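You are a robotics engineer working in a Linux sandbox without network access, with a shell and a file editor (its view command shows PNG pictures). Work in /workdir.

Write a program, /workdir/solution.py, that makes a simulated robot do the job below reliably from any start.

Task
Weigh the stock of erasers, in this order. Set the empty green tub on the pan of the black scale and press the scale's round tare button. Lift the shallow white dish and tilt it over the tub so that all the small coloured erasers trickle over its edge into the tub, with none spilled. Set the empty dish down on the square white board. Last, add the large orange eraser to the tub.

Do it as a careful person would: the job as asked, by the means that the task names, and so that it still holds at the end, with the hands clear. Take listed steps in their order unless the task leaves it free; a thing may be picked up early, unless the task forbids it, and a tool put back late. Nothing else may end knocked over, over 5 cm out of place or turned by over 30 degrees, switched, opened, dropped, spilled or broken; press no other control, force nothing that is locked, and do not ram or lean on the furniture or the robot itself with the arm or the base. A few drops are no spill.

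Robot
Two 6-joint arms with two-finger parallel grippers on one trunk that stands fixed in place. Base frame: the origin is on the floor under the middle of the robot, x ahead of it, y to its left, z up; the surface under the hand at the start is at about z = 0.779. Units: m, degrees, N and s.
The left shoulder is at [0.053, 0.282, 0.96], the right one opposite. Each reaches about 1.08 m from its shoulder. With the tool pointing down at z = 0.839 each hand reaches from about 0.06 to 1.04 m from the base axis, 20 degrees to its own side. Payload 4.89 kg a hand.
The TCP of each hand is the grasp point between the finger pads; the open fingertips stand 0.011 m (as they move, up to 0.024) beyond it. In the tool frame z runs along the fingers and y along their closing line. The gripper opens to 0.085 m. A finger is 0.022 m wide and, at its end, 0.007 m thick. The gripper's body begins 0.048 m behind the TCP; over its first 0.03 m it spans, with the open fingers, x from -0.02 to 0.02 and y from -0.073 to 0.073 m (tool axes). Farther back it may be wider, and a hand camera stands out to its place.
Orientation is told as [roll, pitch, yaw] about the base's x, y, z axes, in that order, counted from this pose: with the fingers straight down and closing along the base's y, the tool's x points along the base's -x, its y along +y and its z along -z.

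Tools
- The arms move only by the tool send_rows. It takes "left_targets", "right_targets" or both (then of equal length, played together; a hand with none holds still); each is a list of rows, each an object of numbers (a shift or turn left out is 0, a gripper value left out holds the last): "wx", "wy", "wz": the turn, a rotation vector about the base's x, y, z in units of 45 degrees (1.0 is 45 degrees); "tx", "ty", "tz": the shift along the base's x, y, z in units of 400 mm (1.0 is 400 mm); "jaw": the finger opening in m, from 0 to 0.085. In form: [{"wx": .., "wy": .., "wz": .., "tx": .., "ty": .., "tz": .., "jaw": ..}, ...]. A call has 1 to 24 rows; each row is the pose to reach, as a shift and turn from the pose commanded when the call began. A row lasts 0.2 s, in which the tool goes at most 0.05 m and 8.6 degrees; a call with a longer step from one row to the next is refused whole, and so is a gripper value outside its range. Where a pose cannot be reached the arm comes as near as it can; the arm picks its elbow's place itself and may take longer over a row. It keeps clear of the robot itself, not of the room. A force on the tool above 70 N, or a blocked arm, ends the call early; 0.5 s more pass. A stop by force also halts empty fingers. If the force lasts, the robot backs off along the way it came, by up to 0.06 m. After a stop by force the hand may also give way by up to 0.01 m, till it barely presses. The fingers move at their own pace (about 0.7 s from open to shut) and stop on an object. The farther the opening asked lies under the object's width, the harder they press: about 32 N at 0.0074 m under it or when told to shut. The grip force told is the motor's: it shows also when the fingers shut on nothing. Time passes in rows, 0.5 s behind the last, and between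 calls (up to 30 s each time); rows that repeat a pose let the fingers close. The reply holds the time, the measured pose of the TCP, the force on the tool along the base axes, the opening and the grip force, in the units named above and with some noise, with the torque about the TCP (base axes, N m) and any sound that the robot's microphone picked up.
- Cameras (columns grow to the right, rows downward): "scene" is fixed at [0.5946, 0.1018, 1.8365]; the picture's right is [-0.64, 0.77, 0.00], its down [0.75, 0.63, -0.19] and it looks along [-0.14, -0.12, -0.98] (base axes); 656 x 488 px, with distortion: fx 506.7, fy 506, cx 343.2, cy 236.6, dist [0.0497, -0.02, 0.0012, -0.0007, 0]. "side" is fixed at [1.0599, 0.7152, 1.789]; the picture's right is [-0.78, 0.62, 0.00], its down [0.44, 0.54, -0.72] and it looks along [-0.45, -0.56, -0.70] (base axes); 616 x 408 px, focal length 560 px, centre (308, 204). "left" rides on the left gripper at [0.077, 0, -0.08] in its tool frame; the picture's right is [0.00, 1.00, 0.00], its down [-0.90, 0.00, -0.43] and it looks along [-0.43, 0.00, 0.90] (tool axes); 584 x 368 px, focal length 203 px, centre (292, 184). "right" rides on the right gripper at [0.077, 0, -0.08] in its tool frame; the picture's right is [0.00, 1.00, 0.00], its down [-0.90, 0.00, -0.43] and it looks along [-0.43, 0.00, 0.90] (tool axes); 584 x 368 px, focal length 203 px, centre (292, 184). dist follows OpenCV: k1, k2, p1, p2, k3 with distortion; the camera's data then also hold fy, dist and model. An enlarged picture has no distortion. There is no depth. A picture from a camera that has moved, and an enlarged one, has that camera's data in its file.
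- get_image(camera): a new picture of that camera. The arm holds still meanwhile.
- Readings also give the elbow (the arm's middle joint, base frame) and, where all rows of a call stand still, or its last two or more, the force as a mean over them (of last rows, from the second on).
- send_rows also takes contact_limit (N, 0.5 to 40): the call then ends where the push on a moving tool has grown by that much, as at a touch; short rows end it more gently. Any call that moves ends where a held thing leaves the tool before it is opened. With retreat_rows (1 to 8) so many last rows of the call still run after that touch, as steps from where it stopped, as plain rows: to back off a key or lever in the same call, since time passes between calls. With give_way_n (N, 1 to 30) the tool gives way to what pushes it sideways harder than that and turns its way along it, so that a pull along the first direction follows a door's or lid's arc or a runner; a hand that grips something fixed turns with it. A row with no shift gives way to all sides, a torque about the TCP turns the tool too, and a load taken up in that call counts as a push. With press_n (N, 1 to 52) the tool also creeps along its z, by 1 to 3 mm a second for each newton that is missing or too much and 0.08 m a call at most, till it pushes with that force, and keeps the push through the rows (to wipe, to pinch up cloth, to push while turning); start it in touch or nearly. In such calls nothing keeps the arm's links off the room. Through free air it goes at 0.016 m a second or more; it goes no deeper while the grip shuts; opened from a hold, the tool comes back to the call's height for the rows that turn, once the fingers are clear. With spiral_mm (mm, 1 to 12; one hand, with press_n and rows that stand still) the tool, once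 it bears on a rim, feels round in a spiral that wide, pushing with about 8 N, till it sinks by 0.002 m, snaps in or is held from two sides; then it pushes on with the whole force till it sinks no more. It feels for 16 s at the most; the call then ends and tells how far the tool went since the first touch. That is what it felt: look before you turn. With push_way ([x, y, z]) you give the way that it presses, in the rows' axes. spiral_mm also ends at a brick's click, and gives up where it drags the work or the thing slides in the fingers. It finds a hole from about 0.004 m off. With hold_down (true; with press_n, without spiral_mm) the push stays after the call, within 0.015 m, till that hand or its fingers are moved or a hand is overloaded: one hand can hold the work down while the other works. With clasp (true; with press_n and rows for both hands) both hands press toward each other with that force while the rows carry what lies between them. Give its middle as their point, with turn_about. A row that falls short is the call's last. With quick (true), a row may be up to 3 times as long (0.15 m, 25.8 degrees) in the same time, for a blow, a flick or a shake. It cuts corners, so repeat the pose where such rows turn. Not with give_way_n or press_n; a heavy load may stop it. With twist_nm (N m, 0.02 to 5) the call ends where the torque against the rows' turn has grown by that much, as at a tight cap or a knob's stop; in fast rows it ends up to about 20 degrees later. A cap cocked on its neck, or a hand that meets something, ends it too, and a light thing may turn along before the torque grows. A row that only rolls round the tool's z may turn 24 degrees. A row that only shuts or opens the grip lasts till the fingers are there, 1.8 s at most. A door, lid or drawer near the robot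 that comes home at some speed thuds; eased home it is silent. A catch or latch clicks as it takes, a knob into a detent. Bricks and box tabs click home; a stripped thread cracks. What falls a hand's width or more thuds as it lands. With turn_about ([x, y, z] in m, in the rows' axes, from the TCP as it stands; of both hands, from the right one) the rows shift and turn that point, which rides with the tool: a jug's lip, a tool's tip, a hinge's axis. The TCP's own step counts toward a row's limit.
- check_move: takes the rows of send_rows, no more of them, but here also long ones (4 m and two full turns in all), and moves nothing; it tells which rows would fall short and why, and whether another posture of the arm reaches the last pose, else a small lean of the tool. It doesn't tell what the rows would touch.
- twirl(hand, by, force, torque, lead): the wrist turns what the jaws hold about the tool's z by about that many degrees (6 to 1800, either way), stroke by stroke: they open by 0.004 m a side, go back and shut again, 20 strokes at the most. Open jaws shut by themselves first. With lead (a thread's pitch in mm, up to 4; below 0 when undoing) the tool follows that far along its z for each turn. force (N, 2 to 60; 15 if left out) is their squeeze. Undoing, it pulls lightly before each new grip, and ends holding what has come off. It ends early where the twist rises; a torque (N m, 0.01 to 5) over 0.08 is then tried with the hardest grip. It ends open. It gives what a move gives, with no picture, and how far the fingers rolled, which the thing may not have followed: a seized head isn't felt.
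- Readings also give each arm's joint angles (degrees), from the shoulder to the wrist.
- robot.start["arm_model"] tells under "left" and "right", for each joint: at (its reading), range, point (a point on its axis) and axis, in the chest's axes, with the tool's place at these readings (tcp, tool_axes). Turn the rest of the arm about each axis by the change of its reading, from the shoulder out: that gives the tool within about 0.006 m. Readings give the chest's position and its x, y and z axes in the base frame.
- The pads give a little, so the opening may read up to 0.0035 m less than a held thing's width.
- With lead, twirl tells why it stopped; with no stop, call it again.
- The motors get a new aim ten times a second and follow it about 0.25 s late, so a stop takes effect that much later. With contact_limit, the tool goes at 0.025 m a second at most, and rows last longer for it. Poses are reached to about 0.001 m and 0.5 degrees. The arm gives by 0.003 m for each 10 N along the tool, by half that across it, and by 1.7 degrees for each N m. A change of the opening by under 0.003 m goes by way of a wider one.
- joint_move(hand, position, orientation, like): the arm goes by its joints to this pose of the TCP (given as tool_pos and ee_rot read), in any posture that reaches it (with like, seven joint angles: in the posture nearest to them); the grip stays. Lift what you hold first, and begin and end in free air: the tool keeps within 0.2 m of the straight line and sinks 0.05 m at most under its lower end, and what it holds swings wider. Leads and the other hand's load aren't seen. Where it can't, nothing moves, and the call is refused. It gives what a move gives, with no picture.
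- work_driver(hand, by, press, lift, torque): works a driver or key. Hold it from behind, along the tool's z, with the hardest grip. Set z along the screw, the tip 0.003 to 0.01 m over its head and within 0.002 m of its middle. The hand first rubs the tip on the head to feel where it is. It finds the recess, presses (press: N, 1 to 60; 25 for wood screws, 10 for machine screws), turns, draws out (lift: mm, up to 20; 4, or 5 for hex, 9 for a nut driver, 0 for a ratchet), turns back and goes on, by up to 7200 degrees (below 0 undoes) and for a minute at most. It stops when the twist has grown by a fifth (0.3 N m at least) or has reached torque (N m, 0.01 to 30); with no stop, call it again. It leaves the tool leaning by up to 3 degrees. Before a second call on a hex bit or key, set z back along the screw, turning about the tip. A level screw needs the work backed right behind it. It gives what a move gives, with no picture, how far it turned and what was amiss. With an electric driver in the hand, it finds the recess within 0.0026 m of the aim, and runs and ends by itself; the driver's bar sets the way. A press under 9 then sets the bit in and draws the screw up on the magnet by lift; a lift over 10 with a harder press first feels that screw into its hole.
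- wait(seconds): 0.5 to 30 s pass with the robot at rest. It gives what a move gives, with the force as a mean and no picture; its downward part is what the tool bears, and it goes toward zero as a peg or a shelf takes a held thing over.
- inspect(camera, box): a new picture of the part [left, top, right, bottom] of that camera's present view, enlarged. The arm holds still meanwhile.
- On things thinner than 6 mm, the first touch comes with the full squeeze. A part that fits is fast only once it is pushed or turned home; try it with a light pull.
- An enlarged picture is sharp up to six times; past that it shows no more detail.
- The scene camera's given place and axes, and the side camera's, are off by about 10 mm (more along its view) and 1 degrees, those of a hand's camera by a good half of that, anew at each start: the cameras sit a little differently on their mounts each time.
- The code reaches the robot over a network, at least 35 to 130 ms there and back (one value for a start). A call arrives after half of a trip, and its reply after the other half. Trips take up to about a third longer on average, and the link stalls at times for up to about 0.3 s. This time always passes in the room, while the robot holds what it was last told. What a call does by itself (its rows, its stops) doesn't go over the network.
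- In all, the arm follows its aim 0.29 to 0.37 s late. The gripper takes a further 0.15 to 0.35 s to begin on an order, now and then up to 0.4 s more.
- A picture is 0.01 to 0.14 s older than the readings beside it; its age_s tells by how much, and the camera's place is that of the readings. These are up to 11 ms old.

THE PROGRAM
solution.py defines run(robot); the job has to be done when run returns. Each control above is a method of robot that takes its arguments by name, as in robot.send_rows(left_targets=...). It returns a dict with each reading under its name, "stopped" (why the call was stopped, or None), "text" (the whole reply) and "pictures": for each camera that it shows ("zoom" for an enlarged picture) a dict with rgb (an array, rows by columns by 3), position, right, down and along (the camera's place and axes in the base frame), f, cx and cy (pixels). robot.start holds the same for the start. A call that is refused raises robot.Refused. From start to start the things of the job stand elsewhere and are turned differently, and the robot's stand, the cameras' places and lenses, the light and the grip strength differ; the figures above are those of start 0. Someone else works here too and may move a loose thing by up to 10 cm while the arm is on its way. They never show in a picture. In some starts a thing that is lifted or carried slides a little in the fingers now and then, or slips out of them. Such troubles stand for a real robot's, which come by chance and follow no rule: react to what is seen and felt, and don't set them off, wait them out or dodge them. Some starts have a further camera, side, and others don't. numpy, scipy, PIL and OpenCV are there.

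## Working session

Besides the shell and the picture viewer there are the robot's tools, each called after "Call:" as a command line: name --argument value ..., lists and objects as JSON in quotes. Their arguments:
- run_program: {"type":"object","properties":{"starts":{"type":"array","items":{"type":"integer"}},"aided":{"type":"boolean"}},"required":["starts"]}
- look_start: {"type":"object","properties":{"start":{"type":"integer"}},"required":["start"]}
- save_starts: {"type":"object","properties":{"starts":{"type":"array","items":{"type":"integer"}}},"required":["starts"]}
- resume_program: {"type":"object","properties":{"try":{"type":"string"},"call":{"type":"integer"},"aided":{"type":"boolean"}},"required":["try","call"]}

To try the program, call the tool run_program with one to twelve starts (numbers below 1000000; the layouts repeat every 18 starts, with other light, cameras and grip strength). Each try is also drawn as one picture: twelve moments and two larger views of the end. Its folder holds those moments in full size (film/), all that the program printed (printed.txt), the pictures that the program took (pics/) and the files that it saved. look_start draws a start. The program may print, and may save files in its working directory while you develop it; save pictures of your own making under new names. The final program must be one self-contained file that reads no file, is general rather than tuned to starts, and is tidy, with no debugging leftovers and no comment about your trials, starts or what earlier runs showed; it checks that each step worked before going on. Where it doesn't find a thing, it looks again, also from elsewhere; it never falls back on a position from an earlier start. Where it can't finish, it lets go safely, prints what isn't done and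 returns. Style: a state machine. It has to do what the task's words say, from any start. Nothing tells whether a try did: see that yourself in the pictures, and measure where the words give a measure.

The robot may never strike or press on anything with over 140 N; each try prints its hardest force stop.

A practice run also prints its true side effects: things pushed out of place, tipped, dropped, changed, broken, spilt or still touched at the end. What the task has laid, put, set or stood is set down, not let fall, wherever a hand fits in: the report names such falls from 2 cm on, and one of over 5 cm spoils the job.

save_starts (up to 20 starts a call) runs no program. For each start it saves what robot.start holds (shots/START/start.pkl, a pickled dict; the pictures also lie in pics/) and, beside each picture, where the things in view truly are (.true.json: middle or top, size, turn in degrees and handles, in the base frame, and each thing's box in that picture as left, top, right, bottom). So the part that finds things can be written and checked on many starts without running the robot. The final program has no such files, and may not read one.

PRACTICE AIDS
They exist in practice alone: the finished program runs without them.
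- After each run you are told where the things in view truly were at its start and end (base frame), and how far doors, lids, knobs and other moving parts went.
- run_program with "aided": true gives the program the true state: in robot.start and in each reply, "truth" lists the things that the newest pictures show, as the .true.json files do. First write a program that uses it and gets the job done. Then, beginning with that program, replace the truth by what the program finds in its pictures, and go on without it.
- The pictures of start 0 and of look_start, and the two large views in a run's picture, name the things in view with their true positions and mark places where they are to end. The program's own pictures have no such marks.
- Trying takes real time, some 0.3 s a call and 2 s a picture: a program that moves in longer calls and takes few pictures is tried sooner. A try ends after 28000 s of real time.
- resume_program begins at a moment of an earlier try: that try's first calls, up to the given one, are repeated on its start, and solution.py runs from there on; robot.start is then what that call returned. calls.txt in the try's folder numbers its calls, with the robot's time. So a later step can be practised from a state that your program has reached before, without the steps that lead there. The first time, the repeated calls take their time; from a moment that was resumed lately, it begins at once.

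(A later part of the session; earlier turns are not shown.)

```bash
cd /workdir && wc -l src/*.py && ls runs/016_start234 runs/016_start234/film && cat src/a_head.py src/b_view.py
```

```text
  146 src/a_head.py
  152 src/b_view.py
  107 src/c_fit.py
  187 src/d_things.py
  121 src/e_plan.py
   79 src/f_arm.py
  224 src/g_work.py
  328 src/h_job.py
 1344 total
runs/016_start234:
calls.txt
film
film.png
log.pkl
log.txt
pics
printed.txt
solution.py

runs/016_start234/film:
00_0s.png
01_20s.png
02_44s.png
03_57s.png
04_77s.png
05_98s.png
06_118s.png
07_145s.png
08_172s.png
09_198s.png
10_243s.png
11_287s.png
"""Weigh the stock of erasers: tub on the scale, tare, pour the dish, put it away, add the large eraser.

The left arm does the work and sees with its hand camera; the right arm stays out of the way.
Lengths are in metres and angles in degrees, in the base frame unless a name says otherwise.
"""
from collections import Counter
from dataclasses import dataclass
from enum import Enum, auto
from functools import partial
from itertools import chain, product
from typing import Callable

import cv2
import numpy as np
from scipy import ndimage
from scipy.optimize import least_squares
from scipy.spatial import cKDTree
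from scipy.spatial.transform import Rotation

UP = np.array([0.0, 0.0, 1.0])
FINGERS_DOWN = np.diag([-1.0, 1.0, -1.0])


# ---------------------------------------------------------------- geometry

def turn(vector):
    """The rotation matrix of a rotation vector."""
    return Rotation.from_rotvec(vector, degrees=True).as_matrix()


def turn_between(start, end):
    return Rotation.from_matrix(end @ start.T).as_rotvec(degrees=True)


def heading(angle):
    return np.array([np.cos(np.radians(angle)), np.sin(np.radians(angle)), 0.0])


def bearing(vector):
    return np.degrees(np.arctan2(vector[1], vector[0]))


def wrap(angle, period=360):
    return (angle + period / 2) % period - period / 2


@dataclass(frozen=True)
class Pose:
    """A place and a set of axes (as columns)."""
    at: np.ndarray
    axes: np.ndarray

    @staticmethod
    def level(at, yaw=0.0):
        return Pose(np.array(at, float), turn(UP * yaw))

    @staticmethod
    def tool(at, yaw=0.0, lean=0.0):
        """Fingers down, turned by yaw; a positive lean swings them toward the camera's side."""
        return Pose(np.array(at, float), turn(UP * yaw) @ turn([0, lean, 0]) @ FINGERS_DOWN)

    def __matmul__(self, other):
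        return Pose(self.at + self.axes @ other.at, self.axes @ other.axes)

    def __add__(self, shift):
        return Pose(self.at + shift, self.axes)

    def inverse(self):
        return Pose(-self.axes.T @ self.at, self.axes.T)

    def place(self, points):
        return np.asarray(points) @ self.axes.T + self.at

    def nudged(self, step):
        """Shifted by step[:3] and turned by step[3:], both in its own axes."""
        return self @ Pose(np.array(step[:3], float), turn(step[3:]))

    def at_height(self, height):
        return Pose(np.array([*self.at[:2], height]), self.axes)

    def facing(self, yaw):
        """Turned end for end, if that brings its x nearer to this heading."""
        return self if abs(wrap(self.yaw - yaw)) <= 90 else self.nudged([0, 0, 0, 0, 0, 180])

    @property
    def height(self):
        return self.at[2]

    @property
    def yaw(self):
        return bearing(self.axes[:, 0])

    @property
    def tilt(self):
        return np.degrees(np.arccos(np.clip(self.axes[2, 2], -1, 1)))


def close_to(pose, other, shift, angle):
    return np.linalg.norm(pose.at - other.at) < shift and np.linalg.norm(turn_between(pose.axes, other.axes)) < angle


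def outline(length, width, radius, middle=(0, 0, 0), spacing=0.004):
    """Points and outward normals along a rounded rectangle whose length lies along x."""
    points, normals = [], []
    for quarter in range(4):
        out, on = heading(90 * quarter), heading(90 * quarter + 90)
        reach, half = (length / 2, width / 2) if quarter % 2 == 0 else (width / 2, length / 2)
        for along in np.linspace(radius - half, half - radius, max(2, round(2 * half / spacing))):
            points.append(out * reach + on * along)
            normals.append(out)
        for angle in (22.5, 45, 67.5):
            normals.append(heading(90 * quarter + angle))
            points.append(out * (reach - radius) + on * (half - radius) + normals[-1] * radius)
    return np.array(points) + middle, np.array(normals)


def block(low, high):
    return np.array(list(product(*zip(low, high))), float)


def fingertip(opening):
    """How far the fingertips stand beyond the TCP: they swing on an arc as they shut."""
    link = 0.057
    return 0.024 - link + np.sqrt(link ** 2 - (opening / 2 - 0.005) ** 2)


def gripper_parts(opening):
    """The corners of convex pieces that together cover the gripper, in the tool frame."""
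    tip, gap = fingertip(opening), opening / 2
    pad = block((-0.011, gap, tip - 0.038), (0.011, gap + 0.008, tip))
    joint = np.r_[block((-0.014, gap, tip - 0.038), (0.014, gap + 0.012, tip - 0.033)),
                  block((-0.02, gap, tip - 0.058), (0.02, gap + 0.031, tip - 0.046))]
    link = np.r_[joint[8:], block((-0.02, 0.005, -0.095), (0.02, 0.07, -0.08))]
    finger = [pad, joint, link]
    palm = block((-0.034, -0.04, -0.14), (0.034, 0.04, -0.062))
    return finger + [part * [1, -1, 1] for part in finger] + [palm]


def hand_points(opening):
    """Points all over the gripper and its camera, in the tool frame."""
    camera = block((0.034, -0.018, -0.11), (0.1, 0.018, -0.072))
    plug = block((-0.055, -0.018, -0.15), (-0.034, 0.018, -0.11))
    shares = np.linspace(0, 0.5, 5)[:, None, None, None]
    points = [(part[:, None] * shares + part * (1 - shares)).reshape(-1, 3)
              for part in gripper_parts(opening) + [camera, plug]]
    return np.unique(np.round(np.concatenate(points) / 0.003), axis=0) * 0.003


# ---------------------------------------------------------------- pictures

@dataclass(frozen=True)
class Grid:
    """A patch of a level plane, cut into cells: rows run along x and columns along y."""
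    corner: np.ndarray
    cell: float
    shape: tuple

    @staticmethod
    def around(middle, reach, cell):
        count = round(2 * reach / cell) + 1
        return Grid(np.array(middle, float) - [reach, reach, 0], cell, (count, count))

    def point(self, rows, columns):
        return self.corner + np.stack([rows, columns, np.zeros_like(rows)], -1) * self.cell

    def points(self):
        return self.point(*np.indices(self.shape))

    def read(self, values, points, outside):
        index = np.moveaxis((points - self.corner)[..., :2] / self.cell, -1, 0)
        return ndimage.map_coordinates(values, index, order=1, cval=outside)


class View:
    """A picture with its camera, and which of its pixels the gripper leaves open."""

    def __init__(self, picture, tool, opening, correction=np.zeros(6), gains=np.ones(3)):
        self.rgb = np.minimum(picture["rgb"] * gains / 255, 1).astype(np.float32)
        red, green, blue = cv2.split(self.rgb)
        self.hue, self.saturation, self.value = cv2.split(cv2.cvtColor(self.rgb, cv2.COLOR_RGB2HSV))
        self.channels = {"light": np.log(blue + 0.05),
                         "white": np.log((blue + 0.05) / (green + 0.05)),
                         "orange": red - green,
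                         "green": np.minimum(np.minimum(green - red, 2 * (green - blue)), 0.1)}
        axes = np.column_stack([picture["right"], picture["down"], picture["along"]])
        self.nominal = Pose(np.array(picture["position"], float), Rotation.from_matrix(axes).as_matrix())
        self.camera = self.nominal.nudged(correction)
        self.focus = np.array([picture["f"], picture.get("fy", picture["f"])], float)
        self.centre = np.array([picture["cx"], picture["cy"]], float) - 0.5
        self.lens = np.array(picture.get("dist", np.zeros(5)), float)
        self.open = np.zeros(self.rgb.shape[:2], np.float32)
        self.open[2:-2, 2:-2] = 1
        for part in gripper_parts(opening):
            self.cover(tool.place(part))

    def project(self, points):
        local = (np.asarray(points) - self.camera.at) @ self.camera.axes
        flat = np.clip(local[..., :2] / np.maximum(local[..., 2:], 1e-4), -8, 8)
        if self.lens.any():
            k1, k2, p1, p2, k3 = self.lens
            square = np.minimum((flat ** 2).sum(-1, keepdims=True), 1.0)
            skew = np.array([p2, p1])
            flat = (flat * (1 + square * (k1 + square * (k2 + square * k3)) + 2 * (flat @ skew)[..., None])
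                    + square * skew)
        return flat * self.focus + self.centre

    def sample(self, image, points):
        pixels = self.project(points).astype(np.float32)
        return cv2.remap(image, pixels, None, cv2.INTER_LINEAR, borderMode=cv2.BORDER_CONSTANT)

    def mean(self, image, points):
        """The image's mean over those of the points that are in view."""
        return self.sample(image * self.open, points[None]).sum() / max(self.sample(self.open, points[None]).sum(), 1)

    def tinted(self, hue, spread, saturation, value):
        """The pixels of about this hue that are at least so saturated and so light."""
        return (np.abs(wrap(self.hue - hue)) < spread) & (self.saturation > saturation) & (self.value > value)

    def pale(self):
        """1 where an open pixel is as light and colourless as the desk, the board or the dish, else 0."""
        return self.open * ((self.saturation < 0.34) & (self.value > 0.4 * np.percentile(self.value, 95)))

    def colourless(self):
        """1 where an open pixel is black, grey or white, else 0."""
        return self.open * ((self.saturation - 0.3) * self.value < 0.03)

    def shadow(self, points, margin=0):
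        """The pixels within the convex outline of these points."""
        mask = np.zeros(self.open.shape, np.uint8)
        hull = cv2.convexHull(np.round(self.project(points)).astype(np.int32))
        cv2.fillConvexPoly(mask, hull, 1)
        if margin:
            cv2.polylines(mask, [hull], True, 1, 2 * margin + 1)
        return mask > 0

    def cover(self, points):
        self.open[self.shadow(points, margin=5)] = 0


def detail(image, reach):
    """How much lighter each pixel is than its surroundings."""
    return cv2.GaussianBlur(image, (0, 0), 1) - cv2.GaussianBlur(image, (0, 0), reach)


def white_balance(views):
    """The gains for red, green and blue that give the pale things of the room their usual tone."""
    usual = np.array([1.075, 1.0, 0.835])
    pale = np.concatenate([view.rgb[(view.open > 0) & (view.saturation < 0.45) & (view.value < 0.98)
                                    & (view.value > 0.5 * np.percentile(view.value, 95))] for view in views])
    gains = usual / np.median(pale / pale[:, 1:2], 0)
    return gains / gains.min()


def mount_correction(views, middle):
    """The hand camera's true seat on the gripper, from marks seen in several hand poses.

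    Returns the step from the given camera pose to the true one, and how many marks agree with it.
    """
    grid = Grid.around(middle, 0.33, 0.0012)
    plane = grid.points()
    maps, seen = [], []
    for view in views:
        light = np.log(view.sample(view.rgb.mean(2), plane) + 0.03)
        maps.append(np.clip(128 + 130 * detail(light, 8), 0, 255).astype(np.uint8))
        seen.append(ndimage.minimum_filter(view.sample(view.open, plane), 21))
    marks = cv2.goodFeaturesToTrack(maps[0], 400, 0.02, 7, mask=(seen[0] > 0.5).astype(np.uint8), blockSize=7)
    if marks is None:
        return np.zeros(6), 0
    sights, good = [], []
    for view, picture, visible in zip(views, maps, seen):
        there, ok, _ = cv2.calcOpticalFlowPyrLK(maps[0], picture, marks, None, winSize=(15, 15), maxLevel=3)
        back, _, _ = cv2.calcOpticalFlowPyrLK(picture, maps[0], there, None, winSize=(15, 15), maxLevel=3)
        points = grid.point(there[:, 0, 1], there[:, 0, 0])
        good.append((ok[:, 0] > 0) & (np.abs(back - marks).max((1, 2)) < 0.5) & (grid.read(visible, points, 0) > 0.5))
        sight = (points - view.camera.at) @ view.camera.axes
        sights.append(sight / np.linalg.norm(sight, axis=1, keepdims=True))
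    keep = np.sum(good, 0) >= 3
    sights, good = np.array(sights)[:, keep], np.array(good)[:, keep]
    if keep.sum() < 12:
        return np.zeros(6), 0

    def misses(step, weights):
        cameras = [view.nominal.nudged(step) for view in views]
        rays = np.array([sight @ camera.axes.T for sight, camera in zip(sights, cameras)])
        eyes = np.array([camera.at for camera in cameras])[:, None]
        across = (np.eye(3) - rays[..., None] * rays[..., None, :]) * weights[..., None, None]
        spots = np.linalg.solve(across.sum(0) + 1e-9 * np.eye(3), (across @ eyes[..., None]).sum(0))[..., 0]
        return np.cross(rays, spots - eyes) / np.linalg.norm(spots - eyes, axis=-1, keepdims=True)

    spread = np.array([0.005] * 3 + [0.6] * 3)
    step, weights = np.zeros(6), good.astype(float)
    for tolerance in (0.02, 0.008, 0.004, 0.002, 0.002):
        def residuals(step):
            return np.r_[(misses(step, weights) * np.sqrt(weights)[..., None]).ravel() / 0.002, step / spread]
        step = least_squares(residuals, step, x_scale=spread).x
        miss = np.linalg.norm(misses(step, weights), axis=-1)
        weights = good / (1 + (miss / tolerance) ** 2) ** 2
    return step, int((np.sum(good & (miss < 0.004), 0) >= 3).sum())
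```

```bash
cd /workdir && cat src/e_plan.py src/f_arm.py
```

```text
# ---------------------------------------------------------------- grips and the room they need

@dataclass(frozen=True, eq=False)
class Grip:
    hand: Pose          # the tool in the thing's frame
    hover: Pose         # where it waits before, with the thing in plain view
    opening: float      # the fingers' gap on the way in
    squeeze: float      # the gap asked for while holding
    width: float        # the gap that shows that the thing is held
    cost: float
    shyness: float = 10     # what it costs to come close to other things
    aside: tuple = (0, 0, 0)  # the hand comes down so far beside its place, slides in, and leaves the same way


def wall_grips(size, depth, slant, opening, width, leans):
    """Pinch the middle of one wall from above, slanted as the wall is, with the fingertips so deep under the rim."""
    for quarter, side, (cost, lean) in product(range(4), (-90, 90), enumerate(leans)):
        out = heading(90 * quarter)
        upright = Pose.tool(out * (size[quarter % 2] - width) / 2 + UP * (fingertip(0) - depth), 90 * quarter + side, lean)
        hand = Pose(upright.at, turn(np.cross(UP, out) * slant) @ upright.axes)
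        yield Grip(hand, hand + UP * 0.075, opening, 0.0, width, 2 * cost)


def pouring_grips():
    """Span the dish from its rear end with a low hand, so that it can pour over its front end."""
    for lean, cost in ((55, 0), (40, 2)):
        hand = Pose.tool([-0.025, 0, -0.001], 180, lean)
        yield Grip(hand, hand + [-0.03, 0, 0.04], 0.085, 0.06, DISH_SIZE[1], cost, shyness=0)


def eraser_grips():
    """Span the eraser across or along, with the fingertips just off the desk; or slide in at one long side."""
    for quarter, lean in product(range(4), (-20, -5, 10)):
        width, slant = ERASER_SIZE[1 - quarter % 2], np.radians(lean)
        height = fingertip(width) * np.cos(slant) + 0.011 * abs(np.sin(slant)) + 0.0025 - ERASER_SIZE[2]
        hand = Pose.tool(heading(90 * quarter) * 0.012 * np.sin(slant) + UP * height, 90 * quarter, lean)
        yield Grip(hand, hand + UP * 0.085, width + 0.018, 0.0, width, 2 * (quarter % 2) + (lean + 20) / 30)
        if quarter % 2 and lean < -10:
            out = -heading(90 * quarter)
            yield Grip(hand + out * 0.009, hand + out * 0.03 + UP * 0.085, width + 0.018, 0.0, width, 6, aside=out * 0.021)


@dataclass(frozen=True, eq=False)
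class Thing:
    name: str
    size: np.ndarray
    body: np.ndarray
    shape: Shape
    ends_alike: bool


THE_TUB = Thing("tub", TUB_SIZE, TUB_BODY, TUB, ends_alike=True)
THE_DISH = Thing("dish", DISH_SIZE, DISH_BODY, DISH, ends_alike=True)
THE_ERASER = Thing("large eraser", ERASER_SIZE, ERASER_BODY, SLEEVE, ends_alike=False)

TUB_GRIPS = tuple(wall_grips(TUB_SIZE, depth=0.03, slant=5.5, opening=0.04, width=0.003, leans=(-25, -5)))
RIM_GRIPS = tuple(wall_grips(DISH_SIZE, depth=0.009, slant=0, opening=0.016, width=0.002, leans=(0,)))
POURING_GRIPS = tuple(pouring_grips())
ERASER_GRIPS = tuple(eraser_grips())


class Clutter:
    """The space just over the desk that no picture has yet shown to be empty."""

    def __init__(self, views, desk, scale, board):
        self.plane = work_area(desk, 0.005)
        patches, _ = ndimage.label(mosaic(views, [view.pale() for view in views], self.plane) > 0.7)
        largest = np.uint8(patches == np.argmax(np.bincount(patches.ravel())[1:]) + 1)
        self.desk_top = cv2.fillConvexPoly(np.float32(largest), cv2.convexHull(cv2.findNonZero(largest)), 1)
        self.points = np.concatenate([self.plane.points() + UP * rise for rise in np.arange(0.005, 0.09, 0.005)])
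        self.solid = np.any([inside(slab, size, self.points) & (self.points[..., 2] < slab.height + 0.002)
                             for slab, size in ((scale, SCALE_SIZE), (board, BOARD_SIZE))], 0)
        self.unknown = ~inside(scale, SCALE_SIZE, self.points, margin=0.01)
        for view in views:
            self.carve(view)

    def carve(self, view):
        """A line of sight is free if it ends on the pale desk, or passes its edge and meets nothing coloured."""
        eye = view.camera.at
        ends = eye + (self.points - eye) * (self.plane.corner[2] - eye[2]) / (self.points[..., 2:] - eye[2])
        pale, colourless = (view.sample(cv2.erode(mask, None), self.points) for mask in (view.pale(), view.colourless()))
        self.unknown &= np.where(self.plane.read(self.desk_top, ends, 0) > 0.5, pale, colourless) < 0.5

    def around(self, thing, pose, others):
        """A search tree of all that may stand near the thing, with the other things' points."""
        taken = (self.unknown | self.solid) & ~inside(pose, thing.size, self.points, margin=0.012)
        taken &= np.linalg.norm(self.points - pose.at, axis=-1) < 0.25
        return cKDTree(np.concatenate([self.points[taken], *others]))


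def crowding(obstacles, hand, opening):
    """0 for a hand with room all round, 1 for one that touches, and more the deeper it is in the obstacles."""
    room = 0.015
    gaps = np.minimum(obstacles.query(hand.place(hand_points(opening)), distance_upper_bound=room)[0], room)
    return (1 - gaps.min() / room) ** 2 + np.sqrt((gaps < 0.004).mean() * 10)


def pouring(tub, tilt):
    """The dish tilted with its front edge just over the near half of the tub."""
    lip = [-0.03, 0, 0.008 + DISH_SIZE[2] * max(0.0, np.cos(np.radians(tilt)))]
    return tub.nudged([*lip, 0, tilt, 0]).nudged([-DISH_SIZE[0] / 2, 0, 0, 0, 0, 0])


def dish_spots(view, board, shoulder):
    """Poses for the dish on the bare part of the board, those with room and near its middle first."""
    grid = Grid.around([0, 0, 0], BOARD_SIZE[0] / 2, 0.002)
    pale, white = (view.sample(image, board.place(grid.points())) for image in (view.pale(), view.channels["white"]))
    bare = (pale > 0.5) & (white > np.percentile(white, 65) - 0.14)
    room = ndimage.distance_transform_edt(np.pad(bare, 1))[1:-1, 1:-1] * grid.cell
    footprint = np.concatenate([outline(0.1 * share, 0.095 * share, 0.012 * share, spacing=0.01)[0]
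                                for share in (1, 0.7, 0.4, 0.1)])
    spots = []
    for middle, swing in product(board.place(grid.points()[::5, ::5].reshape(-1, 3)), (85, 65, 45)):
        spot = Pose.level(middle + UP * DISH_SIZE[2], bearing(middle - shoulder) + swing)
        gap = grid.read(room, board.inverse().place(spot.place(footprint)), 0).min()
        away = 0.3 * np.linalg.norm(middle - board.at) + 0.05 * np.linalg.norm(middle - shoulder)
        if gap > 0.004:
            spots.append((away + 0.0001 * abs(swing - 65) - min(gap, 0.01), spot))
    return [spot for _, spot in sorted(spots, key=lambda entry: entry[0])]


# ---------------------------------------------------------------- the arm

class Setback(Exception):
    """A step has not worked; the state machine decides how to go on."""


class Dropped(Setback):
    """The fingers do not hold what they should."""


def tilt_and_yaw(axes):
    """A tool's orientation as a yaw and then a tilt about x and y; blending these keeps the wrist unwound."""
    tilt = Rotation.align_vectors([axes[:, 2]], [-UP])[0].as_rotvec(degrees=True)
    return np.r_[tilt[:2], bearing((turn(-tilt) @ axes @ FINGERS_DOWN)[:, 0])]


def line(start, end, step, swing=7.0):
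    """Poses from start to end, at most step metres and swing degrees apart."""
    first, last = tilt_and_yaw(start.axes), tilt_and_yaw(end.axes)
    count = int(np.ceil(max(np.linalg.norm(end.at - start.at) / step, np.linalg.norm(last - first) / swing, 1)))
    angles = np.linspace(first, last, count + 1)[1:]
    places = np.linspace(start.at, end.at, count + 1)[1:]
    return [Pose(at, turn([x, y, 0]) @ turn(UP * yaw) @ FINGERS_DOWN) for at, (x, y, yaw) in zip(places, angles)]


class Arm:
    def __init__(self, robot, hand):
        self.robot, self.hand, self.reply = robot, hand, robot.start
        self.shoulder = np.add(robot.start["arm_model"][hand]["point"][0], robot.start["chest position"])

    @property
    def pose(self):
        axes = Rotation.from_euler("xyz", self.reply[self.hand + "_ee_rot"], degrees=True).as_matrix() @ FINGERS_DOWN
        return Pose(np.array(self.reply[self.hand + "_tool_pos"], float), axes)

    @property
    def opening(self):
        return self.reply[self.hand + "_grip_width"]

    def targets(self, start, poses, jaw=None):
        steps = [np.r_[(pose.at - start.at) / 0.4, turn_between(start.axes, pose.axes) / 45] for pose in poses]
        rows = [dict(zip(("tx", "ty", "tz", "wx", "wy", "wz"), step.tolist())) for step in steps]
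        return {self.hand + "_targets": rows if jaw is None else [dict(row, jaw=float(jaw)) for row in rows]}

    def play(self, poses, jaw=None, contact_limit=None):
        """Run through the poses and come to rest; tells whether a touch ended the move early."""
        poses = [self.pose, *poses, poses[-1], poses[-1]]
        options = {"contact_limit": contact_limit} if contact_limit else {}
        for first in range(0, len(poses) - 1, 24):
            self.reply = self.robot.send_rows(**self.targets(poses[first], poses[first + 1:first + 25], jaw), **options)
            stopped = self.reply["stopped"]
            if stopped and "left the tool" in stopped:
                raise Dropped("it slipped out of the fingers")
            if stopped and not contact_limit:
                raise Setback("the arm was stopped: " + stopped)
            if stopped:
                return True
        if not close_to(self.pose, poses[-1], 0.008, 4):
            raise Setback("the arm fell short of its aim")
        return False

    def route(self, goals, step, swing=7.0):
        return [pose for start, end in zip([self.pose, *goals], goals) for pose in line(start, end, step, swing)]

    def move(self, *goals, step=0.025, jaw=None):
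        self.play(self.route(goals, step), jaw)

    def feel(self, goal, step=0.0015, force=3):
        """Creep toward the goal; tells whether something was touched on the way."""
        return self.play(self.route([goal], step), contact_limit=force)

    def set_jaw(self, opening):
        self.play([self.pose], jaw=opening)

    def reaches(self, goals):
        check = self.robot.check_move(**self.targets(self.pose, self.route(goals, 0.3, 60)))
        return "every row is in reach" in check["text"]
```

```bash
cd /workdir && cat src/g_work.py
```

```text
# ---------------------------------------------------------------- seeing and handling things

ROUGH_DESK_HEIGHT = 0.77
TRAVEL_HEIGHT = 0.2         # of the empty hand over the desk
CARRY_HEIGHT = 0.021        # of a held thing over the place where it stands
WIDE_OPEN = 0.085
SEARCH_STANDS = [Pose.tool([x, y, 1.08], yaw) for x, y, yaw in
                 ((0.8, 0.2, 0), (0.55, 0.2, -45), (0.55, -0.1, -45), (0.75, -0.1, 0))]


class Workplace:
    """What is known of the desk, and the skills that the steps of the job share."""

    def __init__(self, robot):
        self.robot, self.arm = robot, Arm(robot, "left")
        self.mount, self.gains = np.zeros(6), np.ones(3)
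        self.desk = ROUGH_DESK_HEIGHT
        self.scale = self.board = self.clutter = None
        self.places = {}            # where each loose thing was last seen at rest
        self.homes = {}             # where it was seen first
        self.failures = Counter()   # how often each grip has been tried in vain
        self.tub_is_empty = True
        self.held = self.grip = self.in_hand = None

    def picture(self):
        return self.robot.get_image(camera="left")["pictures"]["left"], self.arm.pose, self.arm.opening

    def look(self):
        view = View(*self.picture(), self.mount, self.gains)
        if self.held is None:
            self.clutter.carve(view)
        return view

    def raised(self, hand):
        """The hand lifted over everything on the desk, and set upright there if it leans far."""
        *tilt, yaw = tilt_and_yaw(hand.axes)
        lifted = hand.at_height(max(hand.height, self.desk + TRAVEL_HEIGHT))
        return lifted if np.hypot(*tilt) < 38 else Pose.tool(lifted.at, yaw)

    def way_to(self, goal):
        return [self.raised(self.arm.pose), self.raised(goal), goal]

    def travel(self, goal, jaw=WIDE_OPEN):
        if close_to(goal, self.arm.pose, 0.045, 15):
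            self.arm.move(goal, jaw=jaw)
            return
        rise, *onward = self.way_to(goal)
        if rise.height > self.arm.pose.height + 0.003:
            self.arm.move(rise)
        self.arm.move(*onward, step=0.035, jaw=jaw)

    def visit(self, stands):
        """A view from each of the stands that is within reach."""
        for stand in stands:
            if self.arm.reaches(self.way_to(stand)):
                self.travel(stand)
                yield self.look()

    def stands_over(self, point, height=TRAVEL_HEIGHT):
        """Hand poses from which the camera looks down on the point, from three sides."""
        outward = bearing(point - self.arm.shoulder)
        lean, beyond = (-15, -0.02) if np.linalg.norm((point - self.arm.shoulder)[:2]) > 0.8 else (0, 0.04)
        return [Pose.tool(point + heading(yaw) * beyond, yaw, lean).at_height(self.desk + height)
                for yaw in (outward, outward - 50, outward + 50)]

    def floor_under(self, point):
        for pose, size in ((self.scale, SCALE_SIZE), (self.board, BOARD_SIZE)):
            if inside(pose, size, point):
                return pose.height
        return self.desk

    def spot(self, thing, view):
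        """The thing's pose at rest, if this view shows it."""
        known = self.places.get(thing)
        if thing is THE_TUB:
            pose = find_tub(view, self.scale.height)
        elif thing is THE_ERASER:
            pose = find_eraser(view, self.desk) or find_eraser(view, self.scale.height)
            pose = pose or (known and find_eraser_side(view, self.desk, known.at))
        else:
            pose = known and find_dish(view, self.desk, known.at)
            pose = pose or (find_full_dish(view, self.desk) if self.tub_is_empty else None)
        if pose is None:
            return None
        eye, rest = view.camera.at, self.floor_under(pose.at) + thing.size[2]
        if thing is THE_ERASER or (abs(pose.height - rest) < 0.012 and pose.tilt < 6):
            pose = Pose.level(eye + (pose.at - eye) * (rest - eye[2]) / (pose.height - eye[2]), pose.yaw)
            pose = fit([view], thing.shape, pose, LEVEL, reach=3).pose
        elif thing is THE_DISH:
            pose = fit([view], DISH, pose, 3 * ANY_TILT, reach=3).pose
        if known and np.linalg.norm(pose.at - known.at) > 0.03:
            self.failures.clear()
        self.places[thing] = pose.facing(known.yaw) if known and thing.ends_alike else pose
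        self.homes.setdefault(thing, self.places[thing])
        return self.places[thing]

    def search(self, thing):
        """Look for the thing from over its last place, then from all round the desk; returns the view that shows it."""
        over = self.stands_over(self.places[thing].at) if thing in self.places else []
        for view in self.visit(over + SEARCH_STANDS):
            if self.spot(thing, view):
                return view
        raise Setback(f"the {thing.name} is nowhere to be seen")

    def locate(self, thing):
        """The thing's pose, as seen from here or else from elsewhere."""
        if not self.spot(thing, self.look()):
            self.search(thing)
        return self.places[thing]

    def choose_grip(self, thing, pose, grips):
        """The grip within reach that twists the wrist least and keeps best clear of what stands round the thing."""
        others = [place.place(np.concatenate([other.body * [1, 1, share] for share in (0.3, 0.6, 1)]))
                  for other, place in self.places.items() if other is not thing]
        obstacles = self.clutter.around(thing, pose, others)

        def cost(grip):
            hand = pose @ (grip.hand + grip.aside)
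            twist = wrap(tilt_and_yaw(hand.axes)[2] - bearing(pose.at - self.arm.shoulder))
            kin = [other for other in grips if close_to(other.hand, grip.hand, 0.02, 45)]
            blame = self.failures[grip] + sum(self.failures[other] for other in kin)
            return grip.cost + (twist / 45) ** 2 + 3 * blame + grip.shyness * crowding(obstacles, hand, grip.opening)

        for grip in sorted(grips, key=cost):
            if self.arm.reaches(self.way_to(pose @ grip.hover) + [pose @ grip.hand]):
                return grip
        raise Setback(f"the {thing.name} is out of reach")

    def line_up(self, thing, grips):
        """Hover over the thing till it stays where it was seen; returns the grip to take it with."""
        pose = self.places.get(thing) or self.locate(thing)
        for _ in range(5):
            grip = self.choose_grip(thing, pose, grips)
            self.travel(pose @ grip.hover, grip.opening)
            planned, pose = pose, self.locate(thing)
            if close_to(pose, planned, 0.008, 8):
                return grip
        raise Setback(f"the {thing.name} does not stay where it was seen")

    def take(self, thing, grips):
        """Grip the thing, lift it a little and see how it sits."""
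        grip = self.line_up(thing, grips)
        entry, hand, hover = (self.places[thing] @ pose for pose in (grip.hand + grip.aside, grip.hand, grip.hover))
        self.travel(entry.at_height(hover.height), grip.opening)
        self.failures[grip] += 1
        if self.arm.feel(entry, step=0.004, force=4) and self.arm.pose.height > entry.height + 0.004:
            raise Setback(f"the fingers met something on the way down to the {thing.name}")
        if np.any(grip.aside):
            self.arm.feel(hand, force=2.5)
        self.held, self.grip, self.in_hand = thing, grip, grip.hand.inverse()
        self.arm.set_jaw(grip.squeeze)
        self.check_width()
        self.failures.clear()
        if np.any(grip.aside):
            self.arm.move(entry, step=0.006)
        self.arm.move(self.arm.pose + UP * CARRY_HEIGHT, step=0.008)
        self.gauge()

    def check_width(self):
        if abs(self.arm.opening - self.grip.width) > max(0.0017, self.grip.width / 12):
            raise Dropped(f"the fingers are {self.arm.opening:.4f} apart, so the {self.held.name} is not held right")

    def gauge(self):
        """Measure how the held thing sits between the fingers; returns the view, with the thing covered."""
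        view = self.look()
        self.check_width()
        closing = np.abs(self.grip.hand.axes[:, 1])
        freedom = np.r_[0.01 - 0.009 * closing, 0.5 + 8 * closing]
        slides = product((0, -0.01, 0.01), (0,), (0, -0.01, 0.01), (0,), (0, -12, 12), (0,))
        guesses = [self.arm.pose.nudged(slide) @ self.in_hand for slide in slides]
        pose = (best_fit([view], self.held.shape, guesses[:1], freedom, reach=8, seen=0.3, agree=0.93)
                or best_fit([view], self.held.shape, guesses, freedom, reach=10, seen=0.3, agree=0.85))
        if pose is not None:
            self.in_hand = self.arm.pose.inverse() @ pose
        view.cover(self.held_pose.place(self.held.body))
        return view

    def follow_tub(self, view):
        """Update the tub's place from a view that shows only part of it; tells whether it was seen."""
        tub = self.places[THE_TUB]
        guesses = [tub + [x, y, 0] for x, y in product(np.arange(-0.09, 0.1, 0.03), repeat=2)]
        pose = (best_fit([view], TUB, [tub], SLIGHTLY, reach=8, seen=0.15, agree=0.8)
                or best_fit([view], TUB, guesses, np.maximum(LEVEL, SLIGHTLY), reach=30, seen=0.3, agree=0.85))
        if pose is not None and not close_to(pose, tub, 0.007, 5):
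            self.places[THE_TUB] = pose.at_height(tub.height).facing(tub.yaw)
        return pose is not None

    @property
    def held_pose(self):
        return self.arm.pose @ self.in_hand

    def hand_for(self, pose):
        return pose @ self.in_hand.inverse()

    def carry(self, *poses, step=0.02):
        self.arm.move(*[self.hand_for(pose) for pose in poses], step=step)

    def easy_turn(self, goal):
        """The goal, or the goal turned end for end, whichever twists the wrist less."""
        def twist(pose):
            yaw = tilt_and_yaw(self.hand_for(pose).axes)[2]
            return abs(yaw - tilt_and_yaw(self.arm.pose.axes)[2]) + 2 * abs(yaw + 15)
        return min(goal, goal.facing(goal.yaw + 180), key=twist)

    def set_down(self, goal):
        """Carry the held thing over the goal, lower it till it is felt to stand, and let go."""
        over = goal + UP * CARRY_HEIGHT
        height = max(self.held_pose.height, over.height)
        self.carry(self.held_pose.at_height(height), over.at_height(height), over)
        self.gauge()
        self.carry(goal + UP * 0.01, step=0.008)
        if not self.arm.feel(self.hand_for(goal + UP * -0.015)):
            raise Setback(f"nothing is felt under the {self.held.name}")
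        self.let_go(self.grip.opening)

    def let_go(self, opening):
        """Open the fingers and draw them up and clear."""
        thing, self.held = self.held, None
        rest = self.floor_under(self.held_pose.at) + thing.size[2]
        self.places[thing] = Pose.level(self.held_pose.at, self.held_pose.yaw).at_height(rest)
        self.arm.set_jaw(opening)
        self.arm.move(self.arm.pose + UP * 0.075, step=0.015)
```

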